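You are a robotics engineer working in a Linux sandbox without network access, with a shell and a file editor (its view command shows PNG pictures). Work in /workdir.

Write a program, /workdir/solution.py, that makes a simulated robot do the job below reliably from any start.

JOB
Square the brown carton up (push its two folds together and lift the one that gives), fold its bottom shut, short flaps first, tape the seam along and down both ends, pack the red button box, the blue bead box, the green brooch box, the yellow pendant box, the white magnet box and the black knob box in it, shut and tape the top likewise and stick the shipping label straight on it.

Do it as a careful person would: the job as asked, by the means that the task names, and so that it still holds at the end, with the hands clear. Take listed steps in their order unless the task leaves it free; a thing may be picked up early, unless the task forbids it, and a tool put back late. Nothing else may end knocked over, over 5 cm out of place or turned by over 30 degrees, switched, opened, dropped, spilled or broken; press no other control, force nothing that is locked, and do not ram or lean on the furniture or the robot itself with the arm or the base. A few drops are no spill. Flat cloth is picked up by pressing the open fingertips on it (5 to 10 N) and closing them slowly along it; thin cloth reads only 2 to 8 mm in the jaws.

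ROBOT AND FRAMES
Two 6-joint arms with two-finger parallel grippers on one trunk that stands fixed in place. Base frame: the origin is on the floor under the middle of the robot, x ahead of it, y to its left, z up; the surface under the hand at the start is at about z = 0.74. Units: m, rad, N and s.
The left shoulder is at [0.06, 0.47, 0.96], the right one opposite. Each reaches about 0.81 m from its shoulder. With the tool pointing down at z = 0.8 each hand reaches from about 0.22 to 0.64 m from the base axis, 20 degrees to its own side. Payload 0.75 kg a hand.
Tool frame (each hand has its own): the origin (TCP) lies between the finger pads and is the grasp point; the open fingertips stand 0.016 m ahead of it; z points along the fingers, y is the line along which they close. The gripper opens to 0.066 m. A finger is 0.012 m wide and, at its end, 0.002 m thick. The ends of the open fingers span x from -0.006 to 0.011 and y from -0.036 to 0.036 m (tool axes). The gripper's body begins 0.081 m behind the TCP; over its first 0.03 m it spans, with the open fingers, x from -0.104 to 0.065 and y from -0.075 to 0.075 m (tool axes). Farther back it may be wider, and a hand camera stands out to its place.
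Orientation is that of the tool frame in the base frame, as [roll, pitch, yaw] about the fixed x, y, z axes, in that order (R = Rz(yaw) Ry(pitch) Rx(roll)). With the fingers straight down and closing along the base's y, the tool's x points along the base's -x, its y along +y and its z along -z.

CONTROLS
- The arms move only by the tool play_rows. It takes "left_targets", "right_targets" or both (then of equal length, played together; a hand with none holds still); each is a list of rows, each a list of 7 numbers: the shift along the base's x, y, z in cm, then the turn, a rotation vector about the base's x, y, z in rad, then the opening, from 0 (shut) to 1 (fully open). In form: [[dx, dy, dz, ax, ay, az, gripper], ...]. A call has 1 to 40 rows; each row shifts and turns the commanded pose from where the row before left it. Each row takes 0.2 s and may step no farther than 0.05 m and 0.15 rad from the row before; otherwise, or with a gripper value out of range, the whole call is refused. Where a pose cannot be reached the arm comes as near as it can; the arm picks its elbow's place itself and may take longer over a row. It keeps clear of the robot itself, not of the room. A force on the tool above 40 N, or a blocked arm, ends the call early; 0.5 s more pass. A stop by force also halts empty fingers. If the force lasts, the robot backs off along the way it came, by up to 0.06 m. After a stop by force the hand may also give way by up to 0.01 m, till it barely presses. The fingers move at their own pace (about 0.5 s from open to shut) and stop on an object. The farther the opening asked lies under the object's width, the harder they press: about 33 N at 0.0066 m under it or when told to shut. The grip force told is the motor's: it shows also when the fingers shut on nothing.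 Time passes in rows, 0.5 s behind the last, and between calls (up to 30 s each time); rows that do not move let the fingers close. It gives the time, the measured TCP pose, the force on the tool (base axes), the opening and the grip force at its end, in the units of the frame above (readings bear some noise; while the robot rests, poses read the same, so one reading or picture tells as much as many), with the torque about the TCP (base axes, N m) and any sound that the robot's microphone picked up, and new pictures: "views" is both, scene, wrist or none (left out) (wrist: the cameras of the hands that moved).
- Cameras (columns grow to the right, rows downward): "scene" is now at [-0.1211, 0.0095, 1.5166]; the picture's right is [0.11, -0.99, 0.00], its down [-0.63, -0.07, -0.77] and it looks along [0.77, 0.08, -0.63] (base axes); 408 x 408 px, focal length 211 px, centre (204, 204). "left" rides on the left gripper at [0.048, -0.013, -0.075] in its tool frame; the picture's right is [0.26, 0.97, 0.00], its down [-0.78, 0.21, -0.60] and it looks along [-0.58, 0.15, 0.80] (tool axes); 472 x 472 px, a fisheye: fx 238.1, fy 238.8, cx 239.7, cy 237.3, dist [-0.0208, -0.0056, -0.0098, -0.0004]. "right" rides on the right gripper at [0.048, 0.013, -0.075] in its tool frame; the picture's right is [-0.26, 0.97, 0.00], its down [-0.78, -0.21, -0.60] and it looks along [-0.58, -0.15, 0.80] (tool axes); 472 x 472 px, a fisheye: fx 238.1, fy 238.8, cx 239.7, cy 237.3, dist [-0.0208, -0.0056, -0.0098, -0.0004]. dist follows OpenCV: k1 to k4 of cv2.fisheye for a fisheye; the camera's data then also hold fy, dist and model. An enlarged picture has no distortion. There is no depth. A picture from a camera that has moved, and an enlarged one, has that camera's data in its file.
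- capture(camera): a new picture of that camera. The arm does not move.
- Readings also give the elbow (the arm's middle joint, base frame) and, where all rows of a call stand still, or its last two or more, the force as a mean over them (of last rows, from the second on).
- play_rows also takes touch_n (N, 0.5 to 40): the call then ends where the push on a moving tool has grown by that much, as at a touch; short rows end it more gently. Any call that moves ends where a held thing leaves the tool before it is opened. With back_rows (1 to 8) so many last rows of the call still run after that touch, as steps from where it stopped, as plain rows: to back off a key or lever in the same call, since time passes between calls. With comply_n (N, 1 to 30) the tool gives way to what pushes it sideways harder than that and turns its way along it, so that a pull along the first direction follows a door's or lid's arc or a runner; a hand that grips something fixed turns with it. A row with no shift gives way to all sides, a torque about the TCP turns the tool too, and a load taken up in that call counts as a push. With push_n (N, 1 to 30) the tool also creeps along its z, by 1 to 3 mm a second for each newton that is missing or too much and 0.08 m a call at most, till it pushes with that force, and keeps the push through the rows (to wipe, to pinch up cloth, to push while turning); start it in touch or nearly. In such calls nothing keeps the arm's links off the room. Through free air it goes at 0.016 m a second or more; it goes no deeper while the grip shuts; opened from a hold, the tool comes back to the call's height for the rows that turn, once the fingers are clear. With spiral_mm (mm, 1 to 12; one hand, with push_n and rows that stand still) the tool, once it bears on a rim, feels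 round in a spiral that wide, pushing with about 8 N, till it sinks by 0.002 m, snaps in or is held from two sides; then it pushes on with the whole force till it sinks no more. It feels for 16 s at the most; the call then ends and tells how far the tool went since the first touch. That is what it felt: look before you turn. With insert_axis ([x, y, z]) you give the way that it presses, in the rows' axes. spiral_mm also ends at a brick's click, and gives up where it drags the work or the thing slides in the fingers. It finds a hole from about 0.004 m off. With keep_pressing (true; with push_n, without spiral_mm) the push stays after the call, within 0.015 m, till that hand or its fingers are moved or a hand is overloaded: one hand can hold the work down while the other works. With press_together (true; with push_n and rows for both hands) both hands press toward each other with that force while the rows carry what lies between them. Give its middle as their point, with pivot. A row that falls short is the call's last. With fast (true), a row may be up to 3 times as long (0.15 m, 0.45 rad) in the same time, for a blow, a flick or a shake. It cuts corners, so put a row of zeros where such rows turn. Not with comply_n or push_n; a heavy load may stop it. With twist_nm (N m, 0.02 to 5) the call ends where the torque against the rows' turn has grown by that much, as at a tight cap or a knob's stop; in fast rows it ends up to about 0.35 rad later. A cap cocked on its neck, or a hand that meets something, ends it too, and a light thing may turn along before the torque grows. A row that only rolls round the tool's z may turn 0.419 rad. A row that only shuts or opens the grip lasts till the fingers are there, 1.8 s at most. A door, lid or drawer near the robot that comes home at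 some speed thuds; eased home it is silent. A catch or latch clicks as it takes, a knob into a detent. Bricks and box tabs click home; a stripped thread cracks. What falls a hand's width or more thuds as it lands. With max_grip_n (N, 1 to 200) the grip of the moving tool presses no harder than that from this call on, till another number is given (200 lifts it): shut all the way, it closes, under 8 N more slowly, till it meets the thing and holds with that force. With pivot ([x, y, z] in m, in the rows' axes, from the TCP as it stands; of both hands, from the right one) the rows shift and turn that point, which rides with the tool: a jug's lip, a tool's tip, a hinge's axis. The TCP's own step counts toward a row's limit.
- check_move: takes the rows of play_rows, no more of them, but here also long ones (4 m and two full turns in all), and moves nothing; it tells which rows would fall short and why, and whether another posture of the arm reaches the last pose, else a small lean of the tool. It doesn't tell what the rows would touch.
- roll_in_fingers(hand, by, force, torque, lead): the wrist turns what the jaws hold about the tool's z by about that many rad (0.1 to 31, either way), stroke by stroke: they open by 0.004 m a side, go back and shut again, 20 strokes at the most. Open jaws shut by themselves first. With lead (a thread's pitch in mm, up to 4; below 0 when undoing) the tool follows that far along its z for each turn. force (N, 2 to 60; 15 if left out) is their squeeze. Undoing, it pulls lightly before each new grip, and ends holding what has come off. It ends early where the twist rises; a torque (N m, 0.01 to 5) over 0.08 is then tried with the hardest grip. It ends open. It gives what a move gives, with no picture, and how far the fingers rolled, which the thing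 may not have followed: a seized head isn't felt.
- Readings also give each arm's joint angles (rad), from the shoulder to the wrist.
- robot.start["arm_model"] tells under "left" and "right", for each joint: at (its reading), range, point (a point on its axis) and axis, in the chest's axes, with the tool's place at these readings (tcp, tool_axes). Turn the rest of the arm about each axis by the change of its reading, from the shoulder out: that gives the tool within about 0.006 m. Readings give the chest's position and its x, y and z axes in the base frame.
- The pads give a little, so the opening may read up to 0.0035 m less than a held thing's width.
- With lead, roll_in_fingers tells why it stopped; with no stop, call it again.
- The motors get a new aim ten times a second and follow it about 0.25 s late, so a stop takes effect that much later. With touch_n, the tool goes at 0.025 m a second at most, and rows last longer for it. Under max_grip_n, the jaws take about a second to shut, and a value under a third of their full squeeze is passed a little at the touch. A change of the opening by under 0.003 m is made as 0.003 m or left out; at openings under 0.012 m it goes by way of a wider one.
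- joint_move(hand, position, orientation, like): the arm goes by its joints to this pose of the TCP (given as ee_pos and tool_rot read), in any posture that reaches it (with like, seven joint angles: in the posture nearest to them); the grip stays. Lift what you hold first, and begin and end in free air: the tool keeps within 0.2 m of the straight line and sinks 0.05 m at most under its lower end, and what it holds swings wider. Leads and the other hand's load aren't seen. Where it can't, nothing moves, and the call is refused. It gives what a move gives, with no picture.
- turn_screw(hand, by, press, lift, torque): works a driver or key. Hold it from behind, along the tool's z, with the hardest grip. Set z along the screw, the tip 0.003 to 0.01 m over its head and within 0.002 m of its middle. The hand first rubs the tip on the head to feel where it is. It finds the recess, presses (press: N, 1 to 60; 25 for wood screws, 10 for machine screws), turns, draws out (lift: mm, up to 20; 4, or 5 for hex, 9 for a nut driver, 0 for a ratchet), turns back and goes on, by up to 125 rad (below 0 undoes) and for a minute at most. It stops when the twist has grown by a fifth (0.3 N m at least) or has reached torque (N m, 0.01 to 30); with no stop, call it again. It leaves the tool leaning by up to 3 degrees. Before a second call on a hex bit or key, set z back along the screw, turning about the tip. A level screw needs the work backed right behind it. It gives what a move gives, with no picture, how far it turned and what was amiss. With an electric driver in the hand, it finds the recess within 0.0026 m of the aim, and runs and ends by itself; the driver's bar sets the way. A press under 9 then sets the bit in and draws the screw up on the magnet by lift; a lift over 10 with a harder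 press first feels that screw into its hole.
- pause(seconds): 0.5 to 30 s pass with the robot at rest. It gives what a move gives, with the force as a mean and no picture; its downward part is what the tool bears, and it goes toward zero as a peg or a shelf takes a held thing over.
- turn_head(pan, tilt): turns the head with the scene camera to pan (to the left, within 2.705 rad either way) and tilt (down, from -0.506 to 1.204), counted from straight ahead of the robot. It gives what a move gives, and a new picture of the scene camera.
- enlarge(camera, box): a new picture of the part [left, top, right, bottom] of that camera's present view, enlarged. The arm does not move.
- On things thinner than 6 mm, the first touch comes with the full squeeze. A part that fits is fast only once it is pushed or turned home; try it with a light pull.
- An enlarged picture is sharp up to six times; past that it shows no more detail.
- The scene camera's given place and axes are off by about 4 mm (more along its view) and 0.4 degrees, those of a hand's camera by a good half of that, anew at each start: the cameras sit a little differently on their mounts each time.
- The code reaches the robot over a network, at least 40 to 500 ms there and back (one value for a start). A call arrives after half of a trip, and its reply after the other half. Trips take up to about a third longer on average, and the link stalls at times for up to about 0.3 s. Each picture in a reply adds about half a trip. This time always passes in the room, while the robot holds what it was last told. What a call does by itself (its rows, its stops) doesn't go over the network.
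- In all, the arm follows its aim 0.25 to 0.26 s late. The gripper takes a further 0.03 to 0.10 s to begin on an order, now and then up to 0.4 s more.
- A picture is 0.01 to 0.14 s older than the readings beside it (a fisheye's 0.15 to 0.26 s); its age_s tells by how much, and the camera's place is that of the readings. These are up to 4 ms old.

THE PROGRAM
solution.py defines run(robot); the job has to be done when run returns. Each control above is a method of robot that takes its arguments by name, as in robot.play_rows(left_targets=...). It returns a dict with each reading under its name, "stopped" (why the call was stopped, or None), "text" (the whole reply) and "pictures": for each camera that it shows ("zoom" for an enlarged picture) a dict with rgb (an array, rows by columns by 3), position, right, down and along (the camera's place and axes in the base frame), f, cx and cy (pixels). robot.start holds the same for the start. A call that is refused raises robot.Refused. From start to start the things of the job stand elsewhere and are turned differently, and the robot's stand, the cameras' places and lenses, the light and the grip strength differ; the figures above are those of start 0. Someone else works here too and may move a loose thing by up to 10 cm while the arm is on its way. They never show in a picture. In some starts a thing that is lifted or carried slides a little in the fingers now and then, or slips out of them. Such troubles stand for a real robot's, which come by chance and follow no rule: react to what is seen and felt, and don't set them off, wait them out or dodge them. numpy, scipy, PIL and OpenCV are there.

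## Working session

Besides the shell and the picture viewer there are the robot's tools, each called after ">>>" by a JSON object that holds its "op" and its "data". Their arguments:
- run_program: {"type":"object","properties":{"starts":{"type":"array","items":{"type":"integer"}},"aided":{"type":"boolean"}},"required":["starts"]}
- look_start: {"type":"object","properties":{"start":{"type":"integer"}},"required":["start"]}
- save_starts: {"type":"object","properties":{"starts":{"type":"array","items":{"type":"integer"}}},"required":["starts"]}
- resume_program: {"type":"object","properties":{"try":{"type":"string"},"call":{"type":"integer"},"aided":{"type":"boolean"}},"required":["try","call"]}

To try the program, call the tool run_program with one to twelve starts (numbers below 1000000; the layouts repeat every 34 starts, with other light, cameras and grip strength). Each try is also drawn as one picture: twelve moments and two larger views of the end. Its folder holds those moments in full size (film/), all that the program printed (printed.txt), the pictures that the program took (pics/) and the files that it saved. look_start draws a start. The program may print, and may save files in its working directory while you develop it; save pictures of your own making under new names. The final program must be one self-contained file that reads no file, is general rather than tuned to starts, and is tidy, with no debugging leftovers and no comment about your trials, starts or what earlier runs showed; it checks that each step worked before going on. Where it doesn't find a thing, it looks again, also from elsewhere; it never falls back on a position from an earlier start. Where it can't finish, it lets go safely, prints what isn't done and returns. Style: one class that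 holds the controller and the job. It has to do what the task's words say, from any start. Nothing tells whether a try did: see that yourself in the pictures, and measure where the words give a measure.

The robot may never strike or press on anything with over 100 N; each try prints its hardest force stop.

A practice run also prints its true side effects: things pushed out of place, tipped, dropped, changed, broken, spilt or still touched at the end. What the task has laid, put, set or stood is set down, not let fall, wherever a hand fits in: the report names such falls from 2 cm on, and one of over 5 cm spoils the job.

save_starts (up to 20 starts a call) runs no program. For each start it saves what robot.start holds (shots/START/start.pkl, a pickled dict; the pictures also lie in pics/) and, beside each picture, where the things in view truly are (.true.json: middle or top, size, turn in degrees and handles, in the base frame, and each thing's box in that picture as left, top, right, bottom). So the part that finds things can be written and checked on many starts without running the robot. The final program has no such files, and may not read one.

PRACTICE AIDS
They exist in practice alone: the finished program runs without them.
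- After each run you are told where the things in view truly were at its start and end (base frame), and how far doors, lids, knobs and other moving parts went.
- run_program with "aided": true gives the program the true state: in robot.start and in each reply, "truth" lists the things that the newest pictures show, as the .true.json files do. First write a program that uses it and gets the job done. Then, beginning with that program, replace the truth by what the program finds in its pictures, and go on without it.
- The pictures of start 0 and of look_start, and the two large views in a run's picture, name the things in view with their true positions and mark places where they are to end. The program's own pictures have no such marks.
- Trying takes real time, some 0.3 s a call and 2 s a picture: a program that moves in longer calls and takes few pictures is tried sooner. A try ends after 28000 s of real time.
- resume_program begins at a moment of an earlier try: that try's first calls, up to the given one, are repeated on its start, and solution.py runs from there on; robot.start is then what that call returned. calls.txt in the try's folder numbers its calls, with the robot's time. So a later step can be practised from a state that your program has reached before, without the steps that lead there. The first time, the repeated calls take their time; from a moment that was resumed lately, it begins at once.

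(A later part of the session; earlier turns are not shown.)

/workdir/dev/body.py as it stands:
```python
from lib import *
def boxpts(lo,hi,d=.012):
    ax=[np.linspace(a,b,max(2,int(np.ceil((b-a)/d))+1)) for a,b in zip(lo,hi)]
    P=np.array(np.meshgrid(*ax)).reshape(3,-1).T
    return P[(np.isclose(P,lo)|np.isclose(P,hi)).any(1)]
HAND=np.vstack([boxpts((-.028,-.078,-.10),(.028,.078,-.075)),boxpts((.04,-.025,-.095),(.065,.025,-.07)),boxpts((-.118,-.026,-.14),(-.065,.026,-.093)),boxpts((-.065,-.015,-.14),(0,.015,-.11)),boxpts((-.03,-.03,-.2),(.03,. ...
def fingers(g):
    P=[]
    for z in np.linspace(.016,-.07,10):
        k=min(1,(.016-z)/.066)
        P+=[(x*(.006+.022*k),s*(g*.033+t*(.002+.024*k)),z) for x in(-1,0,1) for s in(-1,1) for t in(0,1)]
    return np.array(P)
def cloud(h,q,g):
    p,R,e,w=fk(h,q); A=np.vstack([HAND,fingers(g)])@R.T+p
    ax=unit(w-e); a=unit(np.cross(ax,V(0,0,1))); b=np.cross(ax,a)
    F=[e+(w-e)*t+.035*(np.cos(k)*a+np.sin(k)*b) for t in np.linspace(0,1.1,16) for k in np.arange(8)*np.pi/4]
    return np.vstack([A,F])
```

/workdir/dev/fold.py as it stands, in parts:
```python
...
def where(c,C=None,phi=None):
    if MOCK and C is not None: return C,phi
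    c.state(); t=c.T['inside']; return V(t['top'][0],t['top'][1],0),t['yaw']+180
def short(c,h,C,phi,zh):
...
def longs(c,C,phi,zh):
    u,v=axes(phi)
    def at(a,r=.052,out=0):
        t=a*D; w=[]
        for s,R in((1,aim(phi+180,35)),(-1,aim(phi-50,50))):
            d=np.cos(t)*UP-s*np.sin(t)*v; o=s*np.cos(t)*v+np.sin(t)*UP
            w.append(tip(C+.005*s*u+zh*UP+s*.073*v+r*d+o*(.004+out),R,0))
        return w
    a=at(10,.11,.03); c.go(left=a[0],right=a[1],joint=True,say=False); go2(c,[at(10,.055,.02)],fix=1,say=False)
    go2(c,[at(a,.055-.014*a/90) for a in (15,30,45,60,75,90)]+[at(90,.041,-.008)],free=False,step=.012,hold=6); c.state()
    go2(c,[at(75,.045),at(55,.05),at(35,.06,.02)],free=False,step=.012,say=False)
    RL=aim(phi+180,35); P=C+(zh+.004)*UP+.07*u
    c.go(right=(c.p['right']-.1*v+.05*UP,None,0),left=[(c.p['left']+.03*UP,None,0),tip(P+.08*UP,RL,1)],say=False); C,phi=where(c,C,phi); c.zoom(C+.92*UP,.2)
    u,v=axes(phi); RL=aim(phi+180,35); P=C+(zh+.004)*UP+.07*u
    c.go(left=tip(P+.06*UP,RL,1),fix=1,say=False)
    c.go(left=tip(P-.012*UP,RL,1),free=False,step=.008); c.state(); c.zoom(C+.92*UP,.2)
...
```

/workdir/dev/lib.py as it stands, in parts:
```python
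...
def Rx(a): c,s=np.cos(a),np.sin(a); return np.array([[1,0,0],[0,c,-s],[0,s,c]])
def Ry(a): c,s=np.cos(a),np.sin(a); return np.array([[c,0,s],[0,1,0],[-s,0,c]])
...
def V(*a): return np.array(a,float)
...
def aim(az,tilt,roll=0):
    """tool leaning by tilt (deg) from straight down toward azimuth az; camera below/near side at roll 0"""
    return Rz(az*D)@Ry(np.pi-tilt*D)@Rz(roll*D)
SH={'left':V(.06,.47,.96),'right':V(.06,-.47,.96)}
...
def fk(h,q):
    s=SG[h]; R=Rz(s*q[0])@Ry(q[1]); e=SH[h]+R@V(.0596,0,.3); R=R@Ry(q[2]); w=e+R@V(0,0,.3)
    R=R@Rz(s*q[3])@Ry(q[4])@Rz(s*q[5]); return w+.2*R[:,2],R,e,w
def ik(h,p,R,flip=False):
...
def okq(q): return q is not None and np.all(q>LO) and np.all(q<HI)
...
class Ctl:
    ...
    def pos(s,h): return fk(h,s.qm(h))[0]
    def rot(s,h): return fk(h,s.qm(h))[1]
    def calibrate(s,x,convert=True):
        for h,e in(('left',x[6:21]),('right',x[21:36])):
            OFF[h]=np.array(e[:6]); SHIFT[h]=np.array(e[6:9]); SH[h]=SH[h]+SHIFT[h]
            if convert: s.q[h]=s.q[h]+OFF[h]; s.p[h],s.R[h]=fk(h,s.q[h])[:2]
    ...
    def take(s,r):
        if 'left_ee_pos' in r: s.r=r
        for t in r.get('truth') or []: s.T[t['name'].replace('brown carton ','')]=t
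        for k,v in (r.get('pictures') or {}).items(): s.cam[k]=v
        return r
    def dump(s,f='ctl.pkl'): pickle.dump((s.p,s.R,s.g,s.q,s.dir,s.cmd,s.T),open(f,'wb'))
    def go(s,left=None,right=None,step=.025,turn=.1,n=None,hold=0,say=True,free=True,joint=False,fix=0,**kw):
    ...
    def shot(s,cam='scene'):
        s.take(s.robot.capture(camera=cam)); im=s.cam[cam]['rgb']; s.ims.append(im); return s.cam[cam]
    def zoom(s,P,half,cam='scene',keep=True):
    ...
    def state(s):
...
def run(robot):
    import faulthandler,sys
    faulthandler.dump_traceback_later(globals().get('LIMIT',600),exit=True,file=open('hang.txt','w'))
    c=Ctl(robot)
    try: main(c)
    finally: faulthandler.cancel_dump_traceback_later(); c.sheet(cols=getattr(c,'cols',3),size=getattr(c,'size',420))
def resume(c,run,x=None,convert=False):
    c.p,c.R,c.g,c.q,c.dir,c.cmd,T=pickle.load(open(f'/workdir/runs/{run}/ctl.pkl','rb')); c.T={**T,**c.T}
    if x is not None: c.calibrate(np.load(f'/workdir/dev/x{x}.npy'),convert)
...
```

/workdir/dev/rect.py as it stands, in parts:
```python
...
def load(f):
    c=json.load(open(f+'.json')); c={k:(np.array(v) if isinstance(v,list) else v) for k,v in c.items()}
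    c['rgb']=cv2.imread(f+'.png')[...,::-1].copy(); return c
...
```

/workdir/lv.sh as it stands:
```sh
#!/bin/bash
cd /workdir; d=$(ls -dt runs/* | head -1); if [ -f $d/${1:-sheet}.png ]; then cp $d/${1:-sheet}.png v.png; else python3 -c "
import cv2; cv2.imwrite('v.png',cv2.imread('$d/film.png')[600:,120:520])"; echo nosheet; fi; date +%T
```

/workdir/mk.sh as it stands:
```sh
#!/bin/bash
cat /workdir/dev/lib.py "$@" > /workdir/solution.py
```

```bash
cd /workdir && cat >> dev/body.py <<'E'
UP=V(0,0,1)
def axes(phi): return V(np.cos(phi*D),np.sin(phi*D),0),V(np.sin(phi*D),-np.cos(phi*D),0)
def tip(P,R,g): return (P-.016*R[:,2],R,g)
def plates(C,phi,zh,near=0,far=0,left=0,right=0,z0=.74):
    """list of (origin, axes 3x3, half sizes)"""
    u,v=axes(phi); L=[]
    for n,t,d,w,a in((-v,u,.073,.105,near),(v,u,.073,.105,far),(u,v,.103,.069,left),(-u,v,.103,.069,right)):
        L.append((C+n*d+UP*(zh+z0)/2,np.c_[t,UP,n],V(w,(zh-z0)/2,.002)))
        e=np.cos(a*D)*UP-np.sin(a*D)*n; L.append((C+n*d+UP*zh+.0375*e,np.c_[t,e,np.cross(t,e)],V(w,.0375,.002)))
    return L
def dist(P,L): return min(np.linalg.norm(np.maximum(np.abs((P-o)@A)-h,0),axis=1).min() for o,A,h in L)
def far_part(h,q,g,skip=.04):
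    P=cloud(h,q,g); p,R=fk(h,q)[:2]; return P[(P-p)@R[:,2]<.016-skip]
E
cat > /tmp/s1.py <<'E'
import sys; sys.path.insert(0,'/workdir/dev')
from body import *
from scipy.spatial import cKDTree
import itertools
C=V(.41,.07,0);phi=145;zh=.912;u,v=axes(phi)
def opts(h,s):
    o=[]
    for az in range(-60,61,15):
      for lean in (20,30,40,50,60):
        R=aim(az+(phi+180 if s>0 else phi-90),lean); ok=True; cl=9;q5=9
        for a in (15,50,90):
            t=a*D; d=np.cos(t)*UP-s*np.sin(t)*v; n=s*np.cos(t)*v+np.sin(t)*UP
            p=tip(C+.005*s*u+zh*UP+s*.073*v+(.055-.014*a/90)*d+.004*n,R,0)[0]; q=ik(h,p,R)
            if not okq(q): ok=False;break
            cl=min(cl,dist(far_part(h,q,0,.06),plates(C,phi,zh,a,a,90,90))); q5=min(q5,q[4])
        if ok and q5>.35: o.append((az,lean,round(cl*1000),round(q5,2),cloud(h,q,0)))
    return o
A=opts('left',1);B=opts('right',-1)
for o in (A,B): print([x[:4] for x in o])
r=[(round(cKDTree(a[4]).query(b[4])[0].min()*1000),a[:4],b[:4]) for a in A for b in B]
print(*sorted(r,reverse=True)[:25],sep='\n')
E
python3 /tmp/s1.py | sed 's/np.float64//g'
```

```text
[(-60, 20, 44, (1.11)), (-60, 30, 44, (1.0)), (-60, 40, 35, (0.93)), (-60, 50, 24, (0.93)), (-60, 60, 14, (0.99)), (-45, 20, 40, (1.0)), (-45, 30, 38, (0.82)), (-45, 40, 30, (0.7)), (-45, 50, 18, (0.66)), (-45, 60, 10, (0.73)), (-30, 20, 34, (0.92)), (-30, 30, 27, (0.68)), (-30, 40, 21, (0.48)), (-30, 50, 8, (0.38)), (-30, 60, 0, (0.47)), (-15, 20, 33, (0.88)), (-15, 30, 23, (0.61)), (0, 20, 33, (0.89)), (0, 30, 21, (0.63)), (0, 40, 7, (0.37)), (15, 20, 33, (0.95)), (15, 30, 21, (0.73)), (15, 40, 7, (0.56)), (15, 50, 0, (0.49)), (15, 60, 0, (0.5)), (30, 20, 33, (1.04)), (30, 30, 23, (0.89)), (30, 40, 8, (0.79)), (30, 50, 0, (0.77)), (30, 60, 0, (0.8)), (45, 20, 33, (1.16)),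 (45, 30, 26, (1.07)), (45, 40, 8, (1.03)), (45, 50, 0, (1.04)), (45, 60, 0, (1.08)), (60, 20, 37, (1.29)), (60, 30, 27, (1.26)), (60, 40, 12, (1.26)), (60, 50, 0, (1.3)), (60, 60, 0, (1.35))]
[(-60, 20, 34, (1.55)), (-60, 30, 27, (1.4)), (-60, 40, 21, (1.3)), (-60, 50, 7, (1.25)), (-60, 60, 0, (1.26)), (-45, 20, 40, (1.37)), (-45, 30, 38, (1.16)), (-45, 40, 30, (1.02)), (-45, 50, 18, (0.95)), (-45, 60, 10, (0.95)), (-30, 20, 44, (1.23)), (-30, 30, 44, (0.98)), (-30, 40, 35, (0.78)), (-30, 50, 24, (0.66)), (-30, 60, 14, (0.65)), (-15, 20, 48, (1.15)), (-15, 30, 47, (0.85)), (-15, 40, 38, (0.58)), (-15, 50, 30, (0.38)), (-15, 60, 24, (0.36)), (0, 20, 52, (1.12)), (0, 30, 49, (0.79)), (0, 40, 42, (0.48)), (15, 20, 48, (1.14)), (15, 30, 47, (0.83)), (15, 40, 38, (0.55)), (30, 20, 44, (1.21)), (30, 30, 44, (0.94)), (30, 40, 35, (0.73)), (30, 50, 24, (0.6)), (30, 60, 14, (0.59)), (45, 20, 40, (1.33)), (45, 30, 38, (1.12)), (45, 40, 30, (0.96)), (45, 50, 18, (0.88)), (45, 60, 10, (0.88)), (60, 20, 34, (1.5)), (60, 30, 27, (1.34)), (60, 40, 21, (1.23)), (60, 50, 8, (1.18)), (60, 60, 0, (1.19))]
(58, (-30, 60, 0, (0.47)), (60, 60, 0, (1.19)))
(58, (-30, 60, 0, (0.47)), (45, 60, 10, (0.88)))
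(58, (-30, 60, 0, (0.47)), (30, 60, 14, (0.59)))
(58, (-30, 60, 0, (0.47)), (-15, 60, 24, (0.36)))
(58, (-45, 60, 10, (0.73)), (60, 60, 0, (1.19)))
(58, (-45, 60, 10, (0.73)), (45, 60, 10, (0.88)))
(58, (-45, 60, 10, (0.73)), (30, 60, 14, (0.59)))
(58, (-45, 60, 10, (0.73)), (-15, 60, 24, (0.36)))
(58, (-45, 60, 10, (0.73)), (-30, 60, 14, (0.65)))
(58, (-60, 60, 14, (0.99)), (60, 60, 0, (1.19)))
(58, (-60, 60, 14, (0.99)), (45, 60, 10, (0.88)))
(58, (-60, 60, 14, (0.99)), (30, 60, 14, (0.59)))
(58, (-60, 60, 14, (0.99)), (-15, 60, 24, (0.36)))
(58, (-60, 60, 14, (0.99)), (-30, 60, 14, (0.65)))
(58, (-60, 60, 14, (0.99)), (-45, 60, 10, (0.95)))
(57, (-30, 60, 0, (0.47)), (60, 50, 8, (1.18)))
(57, (-30, 60, 0, (0.47)), (45, 50, 18, (0.88)))
(57, (-30, 60, 0, (0.47)), (45, 40, 30, (0.96)))
(57, (-30, 60, 0, (0.47)), (30, 50, 24, (0.6)))
(57, (-30, 60, 0, (0.47)), (-15, 50, 30, (0.38)))
(57, (-30, 50, 8, (0.38)), (60, 60, 0, (1.19)))
(57, (-30, 50, 8, (0.38)), (45, 60, 10, (0.88)))
(57, (-30, 50, 8, (0.38)), (45, 50, 18, (0.88)))
(57, (-30, 50, 8, (0.38)), (30, 60, 14, (0.59)))
(57, (-30, 50, 8, (0.38)), (-15, 60, 24, (0.36)))
```

```bash
cd /workdir && sed -i 's/((1,aim(phi+180,35)),(-1,aim(phi-50,50)))/((1,aim(phi+135,47)),(-1,aim(phi-55,45)))/; s/RL=aim(phi+180,35)/RL=aim(phi+180,30)/g; s/left=\[(c.p\[.left.\]+.03\*UP,None,0),tip(P+.08\*UP,RL,1)\],say=False)/left=[(c.p["left"]+.03*UP,None,0),(c.p["left"]+.04*UP,aim(phi+135,25),0),tip(P+.08*UP,RL,1)],say=False)/' dev/fold.py; ./mk.sh dev/sq.py dev/fold.py dev/e22.py; timeout 60 python3 dev/mock.py 4 040_start4
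```

```text
mock ok 46 s 29 calls
```

>>> {"op": "resume_program", "data": {"try": "040_start4", "call": 113, "aided": true}}

```text
start 4: the program crashed; ended at 129 s after 16 calls; force stops 0; side effects: none; picture: runs/043_start4/film.png
truly, at the start (base frame, m): red button box middle [0.395, 0.397, 0.769], turned -87.0 degrees; brown carton inside top [0.423, 0.1, 0.818], turned -90.0 degrees; blue bead box middle [0.395, 0.303, 0.769], turned -94.0 degrees; green brooch box middle [0.485, 0.397, 0.769], turned -89.0 degrees; yellow pendant box middle [0.485, 0.303, 0.769], turned -87.0 degrees; white magnet box middle [0.575, 0.397, 0.769], turned -94.0 degrees; black knob box middle [0.575, 0.303, 0.769], turned -89.0 degrees; shipping label middle [0.5, -0.407, 0.827], turned -90.0 degrees; brown carton back bottom flap middle [0.379, -0.05, 0.751], turned to 0.0 degrees (shut 90.0, open 0.0); brown carton front bottom flap middle [0.379, 0.1, 0.742], turned to 0.0 degrees (shut 90.0, open 0.0); brown carton left bottom flap middle [0.383, 0.13, 0.748], turned to 0.0 degrees (shut 90.0, open 0.0); brown carton back wall middle [0.466, -0.05, 0.751], turned to 178.0 degrees (shut 90.0, open 0.0); brown carton left wall middle [0.465, 0.13, 0.748], turned to 2.0 degrees (shut 90.0, open 0.0); brown carton back top flap middle [0.552, -0.05, 0.751], turned to 0.0 degrees (shut 90.0, open 0.0); brown carton front top flap middle [0.552, 0.1, 0.742], turned to 0.0 degrees (shut 90.0, open 0.0); brown carton left top flap middle [0.548, 0.13, 0.748], turned to 0.0 degrees (shut 90.0, open 0.0)
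truly, at the end (base frame, m): brown carton middle [0.383, 0.021, 0.864], turned -36.0 degrees; red button box middle [0.395, 0.397, 0.769], turned -87.0 degrees; blue bead box middle [0.395, 0.303, 0.769], turned -94.0 degrees; green brooch box middle [0.485, 0.397, 0.769], turned -89.0 degrees; yellow pendant box middle [0.485, 0.303, 0.769], turned -87.0 degrees; white magnet box middle [0.575, 0.397, 0.769], turned -94.0 degrees; black knob box middle [0.575, 0.303, 0.769], turned -89.0 degrees; shipping label middle [0.5, -0.407, 0.827], turned -90.0 degrees; brown carton back bottom flap middle [0.457, 0.128, 0.942], turned to 38.1 degrees (shut 90.0, open 0.0); brown carton front bottom flap middle [0.391, 0.033, 0.948], turned to 21.9 degrees (shut 90.0, open 0.0); brown carton right bottom flap middle [0.482, 0.043, 0.912], turned to 84.7 degrees (shut 90.0, open 0.0); brown carton left bottom flap middle [0.372, 0.125, 0.91], turned to 86.7 degrees (shut 90.0, open 0.0); brown carton back wall middle [0.471, 0.147, 0.864], turned to 89.2 degrees (shut 90.0, open 0.0); brown carton right wall middle [0.514, 0.022, 0.864], turned to 90.8 degrees (shut 90.0, open 0.0); brown carton left wall middle [0.341, 0.147, 0.864], turned to 90.8 degrees (shut 90.0, open 0.0); brown carton back top flap middle [0.471, 0.147, 0.778], turned to 1.1 degrees (shut 90.0, open 0.0)
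truly, parts that move: brown carton back bottom flap turns from 90 (shut) to 0 (open) degrees: 0 at the start, 0 to 40.8 on the way, 38.1 at the end; brown carton front bottom flap turns from 90 (shut) to 0 (open) degrees: 0 at the start, 0 to 51.1 on the way, 21.9 at the end; brown carton left bottom flap turns from 90 (shut) to 0 (open) degrees: 0 at the start, 0 to 92.2 on the way, 86.7 at the end; brown carton back wall turns from 90 (shut) to 0 (open) degrees: 178 at the start, 87.9 to 178 on the way, 89.2 at the end; brown carton left wall turns from 90 (shut) to 0 (open) degrees: 2 at the start, 2 to 92.1 on the way, 90.8 at the end; brown carton back top flap turns from 90 (shut) to 0 (open) degrees: 0 at the start, 0 to 1.1 on the way, 1.1 at the end; brown carton front top flap turns from 90 (shut) to 0 (open) degrees: 0 at the start, -0.6 to 1.1 on the way, -0.2 at the end; brown carton left top flap turns from 90 (shut) to 0 (open) degrees: 0 at the start, 0 to 0 on the way, 0 at the end
    C[0.315, 0.035, 0.864] yaw-98.0 tilt90 bbf=41 bw=88 fbf=51 lbf=91 ltf=0 lw=92 rbf=89 rw=92
t119 l[342  80 955] e[ 1 -1  1] r0.3 F[ 7 -7  5] w2.2/33
    C[0.32, 0.03, 0.864] yaw-98.0 tilt90 bbf=38 bw=89 fbf=21 ftf=-0 lbf=87 lw=91 rbf=85 rw=91
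t123 l[346  61 955] e[ 0 -1  1] r1.2 F[ 1 -2  7] w2.2/33
    C[0.38, 0.018, 0.864] yaw-36.0 tilt89 bbf=38 bw=89 fbf=21 ftf=-0 lbf=87 lw=91 rbf=85 rw=91
    C[0.383, 0.021, 0.864] yaw-36.0 tilt90 bbf=38 bw=89 fbf=22 lbf=87 ltf=0 lw=91 rbf=85 rw=91
    C[0.383, 0.021, 0.864] yaw-36.0 tilt90 bbf=38 bw=89 fbf=22 lbf=87 lw=91 rbf=85 rtf=-0 rw=91
Traceback (most recent call last):
  File "solution.py", line 171, in run
    try: main(c)
         ~~~~^^^
  File "solution.py", line 311, in main
    longs(c,C,phi,zh); C,phi=where(c,C,phi)
    ~~~~~^^^^^^^^^^^^
  File "solution.py", line 284, in longs
    a=at(10,.11,.03); c.go(left=a[0],right=a[1],joint=True,say=False); go2(c,[at(10,.055,.02)],fix=1,say=False)
                      ~~~~^^^^^^^^^^^^^^^^^^^^^^^^^^^^^^^^^^^^^^^^^^^
  File "solution.py", line 96, in go
    q1=ik(h,p1,R1,joint=='flip'); assert okq(q1),(h,p1,q1)
                                         ~~~^^^^
AssertionError: ('left', array([0.4876, 0.0228, 1.0371]), None)
```

```bash
cd /workdir && ./lv.sh; tail -1 $(ls -dt runs/* | head -1)/calls.txt
```

```text
14:38:31
129 129.3 s enlarge
```

View /workdir/v.png

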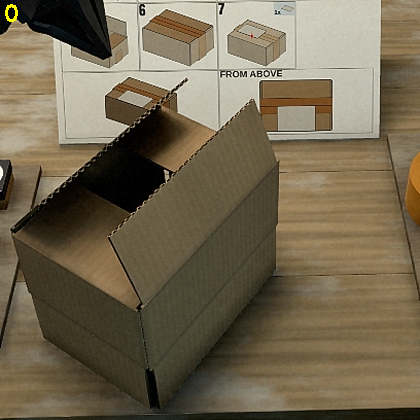

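```bash
cd /workdir && python3 - <<'E'
s=open('dev/fold.py').read()
s=s.replace("""c.state(); t=c.T['inside']; return V(t['top'][0],t['top'][1],0),t['yaw']+180""","""c.state(); t=c.T['brown carton']; phi=t['yaw']+180; return V(*t['centre'][:2],0)+.0765*axes(phi)[1],phi""")
s+='''def gunin(c):
    """gun axes and roller in the right tool's frame, from the truth"""
    if MOCK: a,b=V(.045,-.018,.003),V(-.044,0,-.024)
    else:
        c.take(c.robot.capture(camera='right')); c.take(c.robot.capture(camera='scene')); t=c.T['red tape gun']; R=c.rot('right'); p=c.pos('right')
        a=R.T@(np.array(t['centre'])-p); b=R.T@(np.array(t['handles'][0])-p)
    d=a-b; be=np.arctan2(d[2],d[0]); ya=np.arcsin(d[1]/np.linalg.norm(d))+10.25*D
    print('   gun in tool',np.round(a*1000),np.round(b*1000),'beta %.1f yaw %.1f'%(be/D,ya/D))
    G=Ry(-be)@np.diag([1.,-1,-1]); return G,a+G@V(.141,-.051,0)
def gunat(gun,C,phi,s,z,lam,lat=0):
    u,v=axes(phi); gx=-np.cos(lam*D)*UP-np.sin(lam*D)*u; W=np.c_[gx,np.cross(-v,gx),-v]; R=W@gun[0].T
    return (C+s*u+lat*v+z*UP-R@gun[1],R,0)
def getgun(c):
    c.go(right=(V(.36,-.27,1.0),aim(90,5),.7),joint=True,say=False); c.take(c.robot.turn_head(pan=-.3,tilt=.8))
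    H=np.array(c.T['red tape gun']['handles'][0]) if not MOCK else V(.41,-.278,.781); H=H+V(.05,0,0); R=aim(180,0)
    c.go(right=(H+V(0,0,.06),R,.7),fix=1,say=False); c.go(right=(H+V(0,0,-.008),R,.7),fix=1,step=.012,say=False)
    c.go(right=(None,None,0),hold=4,free=False); gunin(c)
    c.go(right=(H+V(0,0,.03),None,0),step=.005,free=False); gunin(c)
    c.go(right=(H+V(0,0,.17),None,0)); return gunin(c)
'''
open('dev/fold.py','w').write(s)
s=open('dev/lib.py').read()
s=s.replace("finally: faulthandler.cancel_dump_traceback_later();","finally: faulthandler.cancel_dump_traceback_later(); c.dump();")
open('dev/lib.py','w').write(s)
E
cat > dev/e23.py <<'E'
def main(c):
    c.calibrate(np.load('/workdir/dev/x4.npy'),True); C,phi=where(c,V(.427,.083,0),144); zh=.912
    if MOCK: c.go(left=(V(.35,.25,1.07),aim(-35,30),0),right=(V(.36,-.27,1.05),aim(60,20),1),joint=True)
    longs(c,C,phi,zh); C,phi=where(c,C,phi)
    gun=getgun(c); c.take(c.robot.turn_head(pan=0,tilt=.75))
    c.go(right=(V(.42,-.27,1.1),aim(90,20),0),say=False)
    c.go(right=gunat(gun,C,phi,-.15,.93,-15),joint=True,fix=1); gun=gunin(c); c.zoom(C+.95*UP,.28); c.shot('left')
E
./mk.sh dev/sq.py dev/fold.py dev/e23.py; timeout 60 python3 dev/mock.py 4
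```

```text
mock ok 41 s 25 calls
```

>>> {"op": "resume_program", "data": {"try": "043_start4", "call": 129, "aided": true}}

```text
start 4: the program crashed; ended at 153 s after 17 calls; force stops 0; side effects: carton back bottom is still touched; carton front bottom is still touched; picture: runs/044_start4/film.png
truly, at the start (base frame, m): red button box middle [0.395, 0.397, 0.769], turned -87.0 degrees; brown carton inside top [0.423, 0.1, 0.818], turned -90.0 degrees; blue bead box middle [0.395, 0.303, 0.769], turned -94.0 degrees; green brooch box middle [0.485, 0.397, 0.769], turned -89.0 degrees; yellow pendant box middle [0.485, 0.303, 0.769], turned -87.0 degrees; white magnet box middle [0.575, 0.397, 0.769], turned -94.0 degrees; black knob box middle [0.575, 0.303, 0.769], turned -89.0 degrees; shipping label middle [0.5, -0.407, 0.827], turned -90.0 degrees; brown carton back bottom flap middle [0.379, -0.05, 0.751], turned to 0.0 degrees (shut 90.0, open 0.0); brown carton front bottom flap middle [0.379, 0.1, 0.742], turned to 0.0 degrees (shut 90.0, open 0.0); brown carton left bottom flap middle [0.383, 0.13, 0.748], turned to 0.0 degrees (shut 90.0, open 0.0); brown carton back wall middle [0.466, -0.05, 0.751], turned to 178.0 degrees (shut 90.0, open 0.0); brown carton left wall middle [0.465, 0.13, 0.748], turned to 2.0 degrees (shut 90.0, open 0.0); brown carton back top flap middle [0.552, -0.05, 0.751], turned to 0.0 degrees (shut 90.0, open 0.0); brown carton front top flap middle [0.552, 0.1, 0.742], turned to 0.0 degrees (shut 90.0, open 0.0); brown carton left top flap middle [0.548, 0.13, 0.748], turned to 0.0 degrees (shut 90.0, open 0.0)
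truly, at the end (base frame, m): brown carton middle [0.385, 0.025, 0.864], turned -35.0 degrees; red button box middle [0.395, 0.397, 0.769], turned -87.0 degrees; brown carton inside top [0.429, 0.088, 0.906], turned -35.0 degrees; blue bead box middle [0.395, 0.303, 0.769], turned -94.0 degrees; green brooch box middle [0.485, 0.397, 0.769], turned -89.0 degrees; yellow pendant box middle [0.485, 0.303, 0.769], turned -87.0 degrees; shipping label middle [0.5, -0.407, 0.827], turned -90.0 degrees; brown carton left bottom flap middle [0.374, 0.128, 0.908], turned to 89.7 degrees (shut 90.0, open 0.0); brown carton left wall middle [0.342, 0.15, 0.864], turned to 89.9 degrees (shut 90.0, open 0.0); brown carton front bottom flap middle [0.407, 0.056, 0.913], turned to 89.0 degrees (shut 90.0, open 0.0); brown carton back bottom flap middle [0.452, 0.119, 0.912], turned to 90.0 degrees (shut 90.0, open 0.0); brown carton right bottom flap middle [0.485, 0.048, 0.908], turned to 89.7 degrees (shut 90.0, open 0.0); brown carton left top flap middle [0.342, 0.15, 0.782], turned to 0.0 degrees (shut 90.0, open 0.0); brown carton front top flap middle [0.385, 0.026, 0.778], turned to 0.8 degrees (shut 90.0, open 0.0); brown carton right wall middle [0.517, 0.026, 0.864], turned to 89.9 degrees (shut 90.0, open 0.0); brown carton right top flap middle [0.516, 0.026, 0.782], turned to -0.0 degrees (shut 90.0, open 0.0)
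truly, parts that move: brown carton back bottom flap turns from 90 (shut) to 0 (open) degrees: 0 at the start, 0 to 90.3 on the way, 90 at the end; brown carton front bottom flap turns from 90 (shut) to 0 (open) degrees: 0 at the start, 0 to 90.3 on the way, 89 at the end; brown carton left bottom flap turns from 90 (shut) to 0 (open) degrees: 0 at the start, 0 to 92.2 on the way, 89.7 at the end; brown carton back wall turns from 90 (shut) to 0 (open) degrees: 178 at the start, 87.9 to 178 on the way, 90.1 at the end; brown carton left wall turns from 90 (shut) to 0 (open) degrees: 2 at the start, 2 to 92.1 on the way, 89.9 at the end; brown carton back top flap turns from 90 (shut) to 0 (open) degrees: 0 at the start, 0 to 1.1 on the way, 1.1 at the end; brown carton front top flap turns from 90 (shut) to 0 (open) degrees: 0 at the start, -0.6 to 1.1 on the way, 0.8 at the end; brown carton left top flap turns from 90 (shut) to 0 (open) degrees: 0 at the start, 0 to 0 on the way, 0 at the end
    C[0.383, 0.021, 0.864] yaw-36.0 tilt90 bbf=38 btf=1 bw=89 fbf=22 lbf=87 ltf=0 lw=91 rbf=85
t139 l[444 120 931] e[ 3 -3 12] r1.6 F[ 2 -1 12] w0.0/26 r[415  48 931] e[ 2  5 12] r1.7 F[3 2 9] w0.0/25
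    C[0.385, 0.025, 0.864] yaw-36.0 tilt90 bbf=90 bw=90 fbf=90 ftf=1 in[0.43, 0.087, 0.906] -36.0 lbf=90 lw=90 rbf=90
    C[0.385, 0.025, 0.864] yaw-35.0 tilt90 bbf=47 bw=90 fbf=47 in[0.429, 0.088, 0.906] -35.0 lbf=87 ltf=0 lw=90 rbf=87
t149 l[365 132 932] e[ 0 -1 15] r2.2 F[-1  1 15]
    C[0.385, 0.025, 0.864] yaw-35.0 tilt90 bbf=90 bw=90 fbf=89 in[0.429, 0.088, 0.906] -35.0 lbf=90 ltf=0 lw=90 rbf=90
    C[0.385, 0.025, 0.864] yaw-35.0 tilt90 bbf=90 bw=90 fbf=89 in[0.429, 0.088, 0.906] -35.0 lbf=90 ltf=0 lw=90 rbf=90
Traceback (most recent call last):
  File "solution.py", line 171, in run
    try: main(c)
         ~~~~^^^
  File "solution.py", line 319, in main
    gun=getgun(c); c.take(c.robot.turn_head(pan=0,tilt=.75))
  File "solution.py", line 310, in getgun
    H=np.array(c.T['red tape gun']['handles'][0]) if not MOCK else V(.41,-.278,.781); H=H+V(.05,0,0); R=aim(180,0)
               ~~~^^^^^^^^^^^^^^^^
KeyError: 'red tape gun'
```

```bash
cd /workdir && ./lv.sh; tail -1 $(ls -dt runs/* | head -1)/calls.txt
```

```text
14:40:16
146 152.7 s turn_head
```

View /workdir/v.png

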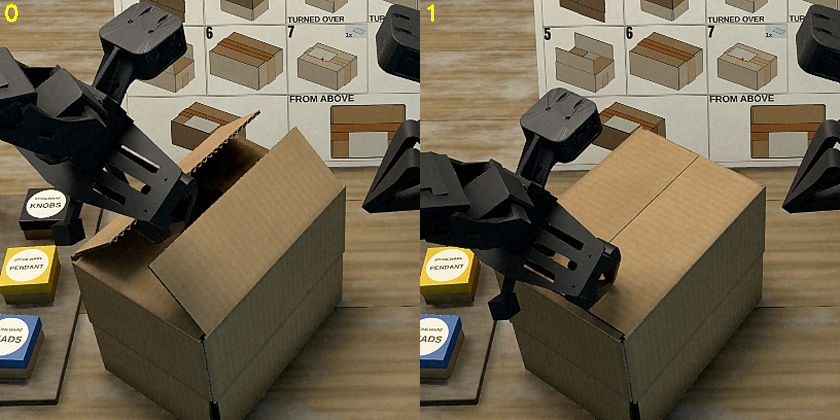

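```bash
cd /workdir
sed -i "s/c.take(c.robot.turn_head(pan=-.3,tilt=.8))/c.take(c.robot.capture(camera='right'))/; s/H=np.array(c.T\['red tape gun'\]\['handles'\]\[0\]) if not MOCK else V(.41,-.278,.781)/H=V(.41,-.278,.781)/" dev/fold.py
cat > dev/e23.py <<'E'
def main(c):
    resume(c,'044_start4',4,False); C,phi=V(.429,.088,0),145; zh=.912
    gun=getgun(c); c.take(c.robot.turn_head(pan=0,tilt=.75))
    c.go(right=(V(.42,-.27,1.1),aim(90,20),0),say=False)
    c.go(right=gunat(gun,C,phi,-.15,.93,-15),joint=True,fix=1); gun=gunin(c); c.zoom(C+.95*UP,.28); c.shot('left')
E
./mk.sh dev/sq.py dev/fold.py dev/e23.py; timeout 60 python3 dev/mock.py 4 044_start4
```

```text
mock ok 19 s 13 calls
```

>>> {"op": "resume_program", "data": {"try": "044_start4", "call": 146, "aided": true}}

```text
start 4: the program ran to its end; ended at 178 s after 23 calls; force stops 0; side effects: tape gun is still touched; carton back bottom is still touched; carton front bottom is still touched; picture: runs/045_start4/film.png
truly, at the start (base frame, m): red button box middle [0.395, 0.397, 0.769], turned -87.0 degrees; brown carton inside top [0.423, 0.1, 0.818], turned -90.0 degrees; blue bead box middle [0.395, 0.303, 0.769], turned -94.0 degrees; green brooch box middle [0.485, 0.397, 0.769], turned -89.0 degrees; yellow pendant box middle [0.485, 0.303, 0.769], turned -87.0 degrees; white magnet box middle [0.575, 0.397, 0.769], turned -94.0 degrees; black knob box middle [0.575, 0.303, 0.769], turned -89.0 degrees; shipping label middle [0.5, -0.407, 0.827], turned -90.0 degrees; brown carton back bottom flap middle [0.379, -0.05, 0.751], turned to 0.0 degrees (shut 90.0, open 0.0); brown carton front bottom flap middle [0.379, 0.1, 0.742], turned to 0.0 degrees (shut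 90.0, open 0.0); brown carton left bottom flap middle [0.383, 0.13, 0.748], turned to 0.0 degrees (shut 90.0, open 0.0); brown carton back wall middle [0.466, -0.05, 0.751], turned to 178.0 degrees (shut 90.0, open 0.0); brown carton left wall middle [0.465, 0.13, 0.748], turned to 2.0 degrees (shut 90.0, open 0.0); brown carton back top flap middle [0.552, -0.05, 0.751], turned to 0.0 degrees (shut 90.0, open 0.0); brown carton front top flap middle [0.552, 0.1, 0.742], turned to 0.0 degrees (shut 90.0, open 0.0); brown carton left top flap middle [0.548, 0.13, 0.748], turned to 0.0 degrees (shut 90.0, open 0.0)
truly, at the end (base frame, m): brown carton middle [0.385, 0.025, 0.864], turned -35.0 degrees; red button box middle [0.395, 0.397, 0.769], turned -87.0 degrees; brown carton inside top [0.429, 0.088, 0.906], turned -35.0 degrees; blue bead box middle [0.395, 0.303, 0.769], turned -94.0 degrees; green brooch box middle [0.485, 0.397, 0.769], turned -89.0 degrees; yellow pendant box middle [0.485, 0.303, 0.769], turned -87.0 degrees; white magnet box middle [0.575, 0.397, 0.769], turned -94.0 degrees; black knob box middle [0.575, 0.303, 0.769], turned -89.0 degrees; shipping label middle [0.5, -0.407, 0.827], turned -90.0 degrees; brown carton left bottom flap middle [0.374, 0.128, 0.908], turned to 89.7 degrees (shut 90.0, open 0.0); brown carton left wall middle [0.343, 0.15, 0.864], turned to 89.9 degrees (shut 90.0, open 0.0); red tape gun middle [0.634, -0.026, 1.046], turned 75.0 degrees; brown carton front bottom flap middle [0.407, 0.056, 0.913], turned to 89.1 degrees (shut 90.0, open 0.0); brown carton back bottom flap middle [0.452, 0.119, 0.912], turned to 90.0 degrees (shut 90.0, open 0.0); brown carton back wall middle [0.474, 0.15, 0.864], turned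 to 90.1 degrees (shut 90.0, open 0.0); brown carton right bottom flap middle [0.485, 0.048, 0.908], turned to 89.7 degrees (shut 90.0, open 0.0)
truly, parts that move: brown carton back bottom flap turns from 90 (shut) to 0 (open) degrees: 0 at the start, 0 to 90.3 on the way, 90 at the end; brown carton front bottom flap turns from 90 (shut) to 0 (open) degrees: 0 at the start, 0 to 90.3 on the way, 89.1 at the end; brown carton left bottom flap turns from 90 (shut) to 0 (open) degrees: 0 at the start, 0 to 90 on the way, 89.7 at the end; brown carton back wall turns from 90 (shut) to 0 (open) degrees: 178 at the start, 89.2 to 178 on the way, 90.1 at the end; brown carton left wall turns from 90 (shut) to 0 (open) degrees: 2 at the start, 2 to 90.8 on the way, 89.9 at the end; brown carton back top flap turns from 90 (shut) to 0 (open) degrees: 0 at the start, 0 to 1.1 on the way, 0.4 at the end; brown carton front top flap turns from 90 (shut) to 0 (open) degrees: 0 at the start, -0.2 to 1 on the way, 0.8 at the end; brown carton left top flap turns from 90 (shut) to 0 (open) degrees: 0 at the start, 0 to 0 on the way, 0 at the end
t163 r[ 460 -278  773] e[0 0 0] r0.3 F[-4 -1  4] w21.8/33
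   gun in tool [ 44. -18.  -8.] [-50.  -2.  -8.] beta 0.2 yaw 0.5
t165 r[ 456 -283  799] e[ -4  -5 -12] r1.9 F[-1  0 -8] w21.8/33
   gun in tool [ 44. -18.  -5.] [-49.  -1. -13.] beta 5.0 yaw 0.1
t167 r[ 461 -281  939] e[  1  -3 -12] r1.7 F[-1  0 -9] w21.8/33
   gun in tool [ 45. -17.  -2.] [-46.  -1. -20.] beta 11.4 yaw -0.0
t177 r[ 623  -33 1087] e[ -1   2 -13] r3.0 F[-8 -5 -3] w21.8/33
t178 r[ 625  -37 1100] e[ 1 -2  0] r0.3 F[-12  -5  -5] w21.8/33
   gun in tool [ 48. -15.  24.] [-17.   3. -42.] beta 45.6 yaw -0.9
```

```bash
cd /workdir && ./lv.sh; tail -1 $(ls -dt runs/* | head -1)/calls.txt
```

```text
14:42:28
169 178.0 s capture
```

View /workdir/v.png

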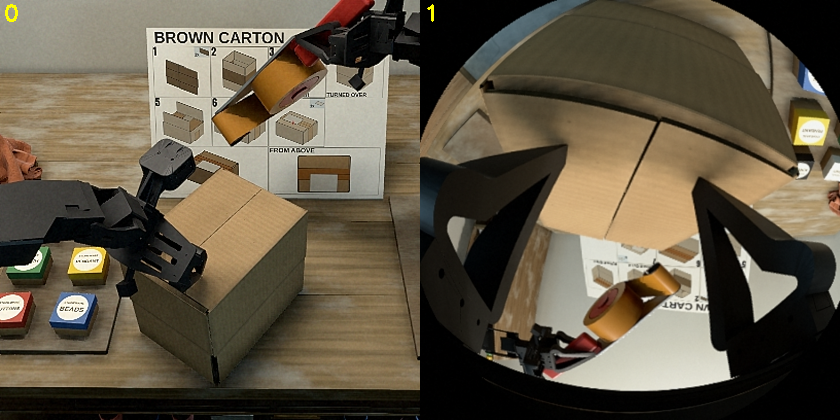

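```bash
cd /workdir && cat > /tmp/s2.py <<'E'
import sys; sys.path.insert(0,'/workdir/dev')
from body import *
def gunat(be,C,phi,s,z,lam):
    G=Ry(-be*D)@np.diag([1.,-1,-1]); rol=G@V(.185,-.034,0)+V(0,0,-.008)
    u,v=axes(phi); gx=-np.cos(lam*D)*UP-np.sin(lam*D)*u; W=np.c_[gx,np.cross(-v,gx),-v]; R=W@G.T
    return C+s*u+z*UP-R@rol,R
for C,phi in((V(.429,.088,0),145),(V(.40,.04,0),145),(V(.40,.04,0),155),(V(.38,.04,0),160)):
  print(C,phi)
  for be in(0,10,25,45):
    o=[]
    for s,z,lam in((-.117,.87,-15),(-.117,.87,0),(-.117,.926,0),(0,.926,0),(.117,.926,0),(.117,.926,45),(.117,.87,45),(.117,.87,60)):
        p,R=gunat(be,C,phi,s,z,lam); q=ik('right',p,R); d=np.linalg.norm(p-.2*R[:,2]-SH['right'])
        o.append('%.2f%s'%(d,'/%.2f'%q[4] if okq(q) else '/----'))
    print('  ',be,*o)
E
python3 /tmp/s2.py; cat runs/045_start4/calls.txt | tail -24 | tr '\n' ';'
```

```text
[0.429 0.088 0.   ] 145
   0 0.52/0.53 0.50/0.48 0.52/0.37 0.50/0.30 0.51/0.34 0.55/0.52 0.54/0.58 0.55/0.63
   10 0.53/0.43 0.51/0.30 0.53/0.27 0.51/0.04 0.52/0.20 0.57/0.62 0.56/0.63 0.57/0.73
   25 0.56/0.57 0.54/0.39 0.56/0.54 0.55/0.43 0.56/0.49 0.60/1.01 0.59/0.89 0.61/----
   45 0.61/---- 0.60/1.02 0.62/---- 0.61/1.24 0.61/---- 0.67/---- 0.65/---- 0.67/----
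[0.4  0.04 0.  ] 145
   0 0.47/0.66 0.45/0.60 0.47/0.48 0.45/0.41 0.46/0.45 0.50/0.62 0.49/0.71 0.50/0.77
   10 0.48/0.52 0.46/0.39 0.48/0.32 0.46/0.13 0.47/0.24 0.52/0.68 0.51/0.71 0.52/0.82
   25 0.51/0.55 0.49/0.33 0.51/0.45 0.50/0.31 0.51/0.38 0.56/0.92 0.54/0.88 0.56/1.02
   45 0.57/0.98 0.55/0.81 0.57/1.01 0.56/0.92 0.56/0.96 0.62/---- 0.60/1.38 0.63/----
[0.4  0.04 0.  ] 155
   0 0.51/0.72 0.49/0.68 0.50/0.60 0.46/0.48 0.44/---- 0.45/0.55 0.44/0.68 0.45/0.76
   10 0.53/0.66 0.50/0.54 0.52/0.52 0.47/0.31 0.46/0.14 0.47/0.53 0.45/0.61 0.46/0.75
   25 0.56/0.77 0.53/0.55 0.55/0.65 0.51/0.42 0.49/0.30 0.50/0.71 0.49/0.69 0.50/0.87
   45 0.61/---- 0.58/0.98 0.60/1.25 0.57/0.97 0.55/0.90 0.57/1.15 0.55/1.06 0.56/1.21
[0.38 0.04 0.  ] 160
   0 0.52/0.77 0.49/0.73 0.51/0.66 0.45/0.54 0.43/0.45 0.43/0.56 0.41/0.71 0.42/0.79
   10 0.53/0.73 0.50/0.61 0.52/0.60 0.47/0.39 0.44/0.19 0.44/0.50 0.43/0.61 0.43/0.76
   25 0.56/0.84 0.53/0.62 0.55/0.72 0.50/0.47 0.48/0.29 0.48/0.65 0.46/0.64 0.47/0.84
   45 0.62/---- 0.58/1.02 0.60/1.29 0.56/0.98 0.54/0.87 0.54/1.06 0.52/0.98 0.53/1.14
146 152.7 s turn_head;147 153.5 s play_rows;148 153.6 s capture;149 157.4 s play_rows;150 158.4 s play_rows;151 160.1 s play_rows;152 161.1 s play_rows;153 162.7 s play_rows;154 162.8 s capture;155 162.9 s capture;156 165.1 s play_rows;157 165.1 s capture;158 165.2 s capture;159 167.0 s play_rows;160 167.1 s capture;161 167.2 s capture;162 168.5 s turn_head;163 172.5 s play_rows;164 176.7 s play_rows;165 177.7 s play_rows;166 177.7 s capture;167 177.8 s capture;168 177.9 s enlarge;169 178.0 s capture;
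```

```bash
cd /workdir && python3 - <<'E'
s=open('dev/fold.py').read()
s=s[:s.index('def getgun')]
s=s.replace("if MOCK: a,b=V(.045,-.018,.003),V(-.044,0,-.024)","if MOCK: G=Ry(-MB*D); a,b=G@V(.04,-.018,-.008),G@V(-.054,0,-.008)")
s+='''MB=27
def getgun(c,lean=22):
    H=V(.41,-.278,.781)+V(.056,0,0); R=aim(0,lean,180)
    c.go(right=(H-.05*R[:,2],R,.7),fix=1,say=False); c.go(right=(H+V(0,0,-.011),R,.7),fix=1,step=.012)
    c.go(right=(None,None,0),hold=4,free=False); gunin(c)
    c.go(right=[(H+V(0,0,.06),R,0),(H+V(0,0,.13),Rx(35*D)@R,0),(H+V(0,0,.22),Rx(70*D)@R,0)],step=.035,turn=.14); return gunin(c)
'''
open('dev/fold.py','w').write(s)
E
cat > dev/e23.py <<'E'
def main(c):
    resume(c,'044_start4',4,False); C,phi=V(.429,.088,0),145; zh=.912; u,v=axes(phi)
    gun=getgun(c); c.take(c.robot.turn_head(pan=0,tilt=.75))
    c.go(right=gunat(gun,C,phi,-.15,.93,-10,-.05),joint=True); gun=gunin(c)
    c.go(right=gunat(gun,C,phi,-.14,.87,-10),fix=1); gun=gunin(c); c.zoom(C+.95*UP,.28)
    c.go(right=gunat(gun,C,phi,-.107,.87,-10),free=False,step=.005,hold=3); gunin(c); c.state()
    W=[gunat(gun,C,phi,-.107,.914,-10)]+[gunat(gun,C,phi,-.105-.003*np.cos(a*D),.914+.003*np.sin(a*D),-10) for a in(45,90)]
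    c.go(right=W,free=False,step=.006); gunin(c); c.zoom(C-.08*u+.92*UP,.12)
    c.go(right=gunat(gun,C,phi,0,.917,0),free=False,step=.008); gunin(c); c.state(); c.zoom(C-.04*u+.92*UP,.16); c.shot('left')
E
./mk.sh dev/sq.py dev/fold.py dev/e23.py; timeout 60 python3 dev/mock.py 4 044_start4
```

```text
Traceback (most recent call last):
  File "/workdir/dev/mock.py", line 38, in <module>
    with contextlib.redirect_stdout(io.StringIO()): runpy.run_path('/workdir/solution.py')['run'](r)
                                                    ~~~~~~~~~~~~~~~~~~~~~~~~~~~~~~~~~~~~~~~~~~~~~^^^
  File "/workdir/solution.py", line 171, in run
    try: main(c)
         ~~~~^^^
  File "/workdir/solution.py", line 316, in main
    gun=getgun(c); c.take(c.robot.turn_head(pan=0,tilt=.75))
  File "/workdir/solution.py", line 313, in getgun
    c.go(right=[(H+V(0,0,.06),R,0),(H+V(0,0,.13),Rx(35*D)@R,0),(H+V(0,0,.22),Rx(70*D)@R,0)],step=.035,turn=.14); return gunin(c)
    ~~~~^^^^^^^^^^^^^^^^^^^^^^^^^^^^^^^^^^^^^^^^^^^^^^^^^^^^^^^^^^^^^^^^^^^^^^^^^^^^^^^^^^^^^^^^^^^^^^^^^^^^^^^
  File "/workdir/solution.py", line 107, in go
    assert okq(q1),(h,p+(p1-p)*t,q1)
           ~~~^^^^
AssertionError: ('right', array([ 0.466, -0.278,  0.897]), array([ 0.3067,  0.1895,  2.0348,  0.7075,  0.483 , -3.3011]))
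```

```bash
cd /workdir && python3 - <<'E'
s=open('dev/fold.py').read()
s=s.replace("c.go(right=[(H+V(0,0,.06),R,0),(H+V(0,0,.13),Rx(35*D)@R,0),(H+V(0,0,.22),Rx(70*D)@R,0)],step=.035,turn=.14); return gunin(c)",
"c.go(right=[(H+V(0,0,.08),R,0),(H+V(.0,0,.2),aim(20,45,150),0),(H+V(.04,.04,.3),aim(50,65,70),0),(H+V(.04,.08,.33),aim(50,65,0),0)],joint=True,step=.035,turn=.14); return gunin(c)")
open('dev/fold.py','w').write(s)
E
cat > /tmp/s3.py <<'E'
import sys; sys.path.insert(0,'/workdir/dev')
from body import *
H=V(.466,-.278,.781);G=Ry(-25*D)@np.diag([1.,-1,-1])
for p,R in[(H+V(0,0,.08),aim(0,22,180)),(H+V(.0,0,.2),aim(20,45,150)),(H+V(.0,0,.2),aim(20,45,-150)),(H+V(.04,.04,.3),aim(50,65,70)),(H+V(.04,.04,.3),aim(50,65,-70)),(H+V(.04,.08,.33),aim(50,65,0))]:
    print(ik('right',p,R),(R@G)[:,0],(R@G)[2,2])
E
python3 /tmp/s3.py
```

```text
[ 0.5255  0.2975  1.9289 -0.3364  0.6056 -2.3683] [ 0.9986  0.     -0.0523] 0.9986295347545738
[ 0.4842 -0.0537  2.1113 -0.3101  0.3174  3.0094] [0.6474 0.7179 0.2562] 0.8996561563674634
[ 0.4842 -0.0537  2.1113 -0.3101  0.3174 -2.2266] [ 0.9573 -0.1338  0.2562] 0.8996561563674634
[ 0.2755 -0.0061  1.8985  1.2594  0.5649 -0.2648] [-0.4904  0.7405 -0.4595] 0.2520209064447964
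[ 0.2755 -0.0061  1.8985  1.2594  0.5649 -2.7082] [ 0.8144 -0.3544 -0.4595] 0.2520209064447964
[ 0.384   0.0089  1.7767  1.053   0.5117 -1.2131] [ 0.  0. -1.] -1.5186261489762345e-16
```

```bash
cd /workdir && python3 - <<'E'
s=open('dev/fold.py').read()
s=s.replace("(H+V(.0,0,.2),aim(20,45,150),0),(H+V(.04,.04,.3),aim(50,65,70),0),","(H+V(.02,.02,.22),aim(55,55,-85),0),")
open('dev/fold.py','w').write(s)
E
./mk.sh dev/sq.py dev/fold.py dev/e23.py; timeout 60 python3 dev/mock.py 4 044_start4
```

```text
Traceback (most recent call last):
  File "/workdir/dev/mock.py", line 38, in <module>
    with contextlib.redirect_stdout(io.StringIO()): runpy.run_path('/workdir/solution.py')['run'](r)
                                                    ~~~~~~~~~~~~~~~~~~~~~~~~~~~~~~~~~~~~~~~~~~~~~^^^
  File "/workdir/solution.py", line 171, in run
    try: main(c)
         ~~~~^^^
  File "/workdir/solution.py", line 316, in main
    gun=getgun(c); c.take(c.robot.turn_head(pan=0,tilt=.75))
  File "/workdir/solution.py", line 313, in getgun
    c.go(right=[(H+V(0,0,.08),R,0),(H+V(.02,.02,.22),aim(55,55,-85),0),(H+V(.04,.08,.33),aim(50,65,0),0)],joint=True,step=.035,turn=.14); return gunin(c)
    ~~~~^^^^^^^^^^^^^^^^^^^^^^^^^^^^^^^^^^^^^^^^^^^^^^^^^^^^^^^^^^^^^^^^^^^^^^^^^^^^^^^^^^^^^^^^^^^^^^^^^^^^^^^^^^^^^^^^^^^^^^^^^^^^^^^^
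  File "/workdir/solution.py", line 96, in go
    q1=ik(h,p1,R1,joint=='flip'); assert okq(q1),(h,p1,q1)
                                         ~~~^^^^
AssertionError: ('right', array([ 0.486, -0.258,  1.001]), array([ 0.2312,  0.072 ,  1.9803,  1.179 ,  0.6313, -3.0545]))
```

```bash
cd /workdir && sed -i 's/aim(55,55,-85)/aim(45,45,-80)/' dev/fold.py; ./mk.sh dev/sq.py dev/fold.py dev/e23.py; timeout 60 python3 dev/mock.py 4 044_start4
```

```text
mock ok 24 s 17 calls
```

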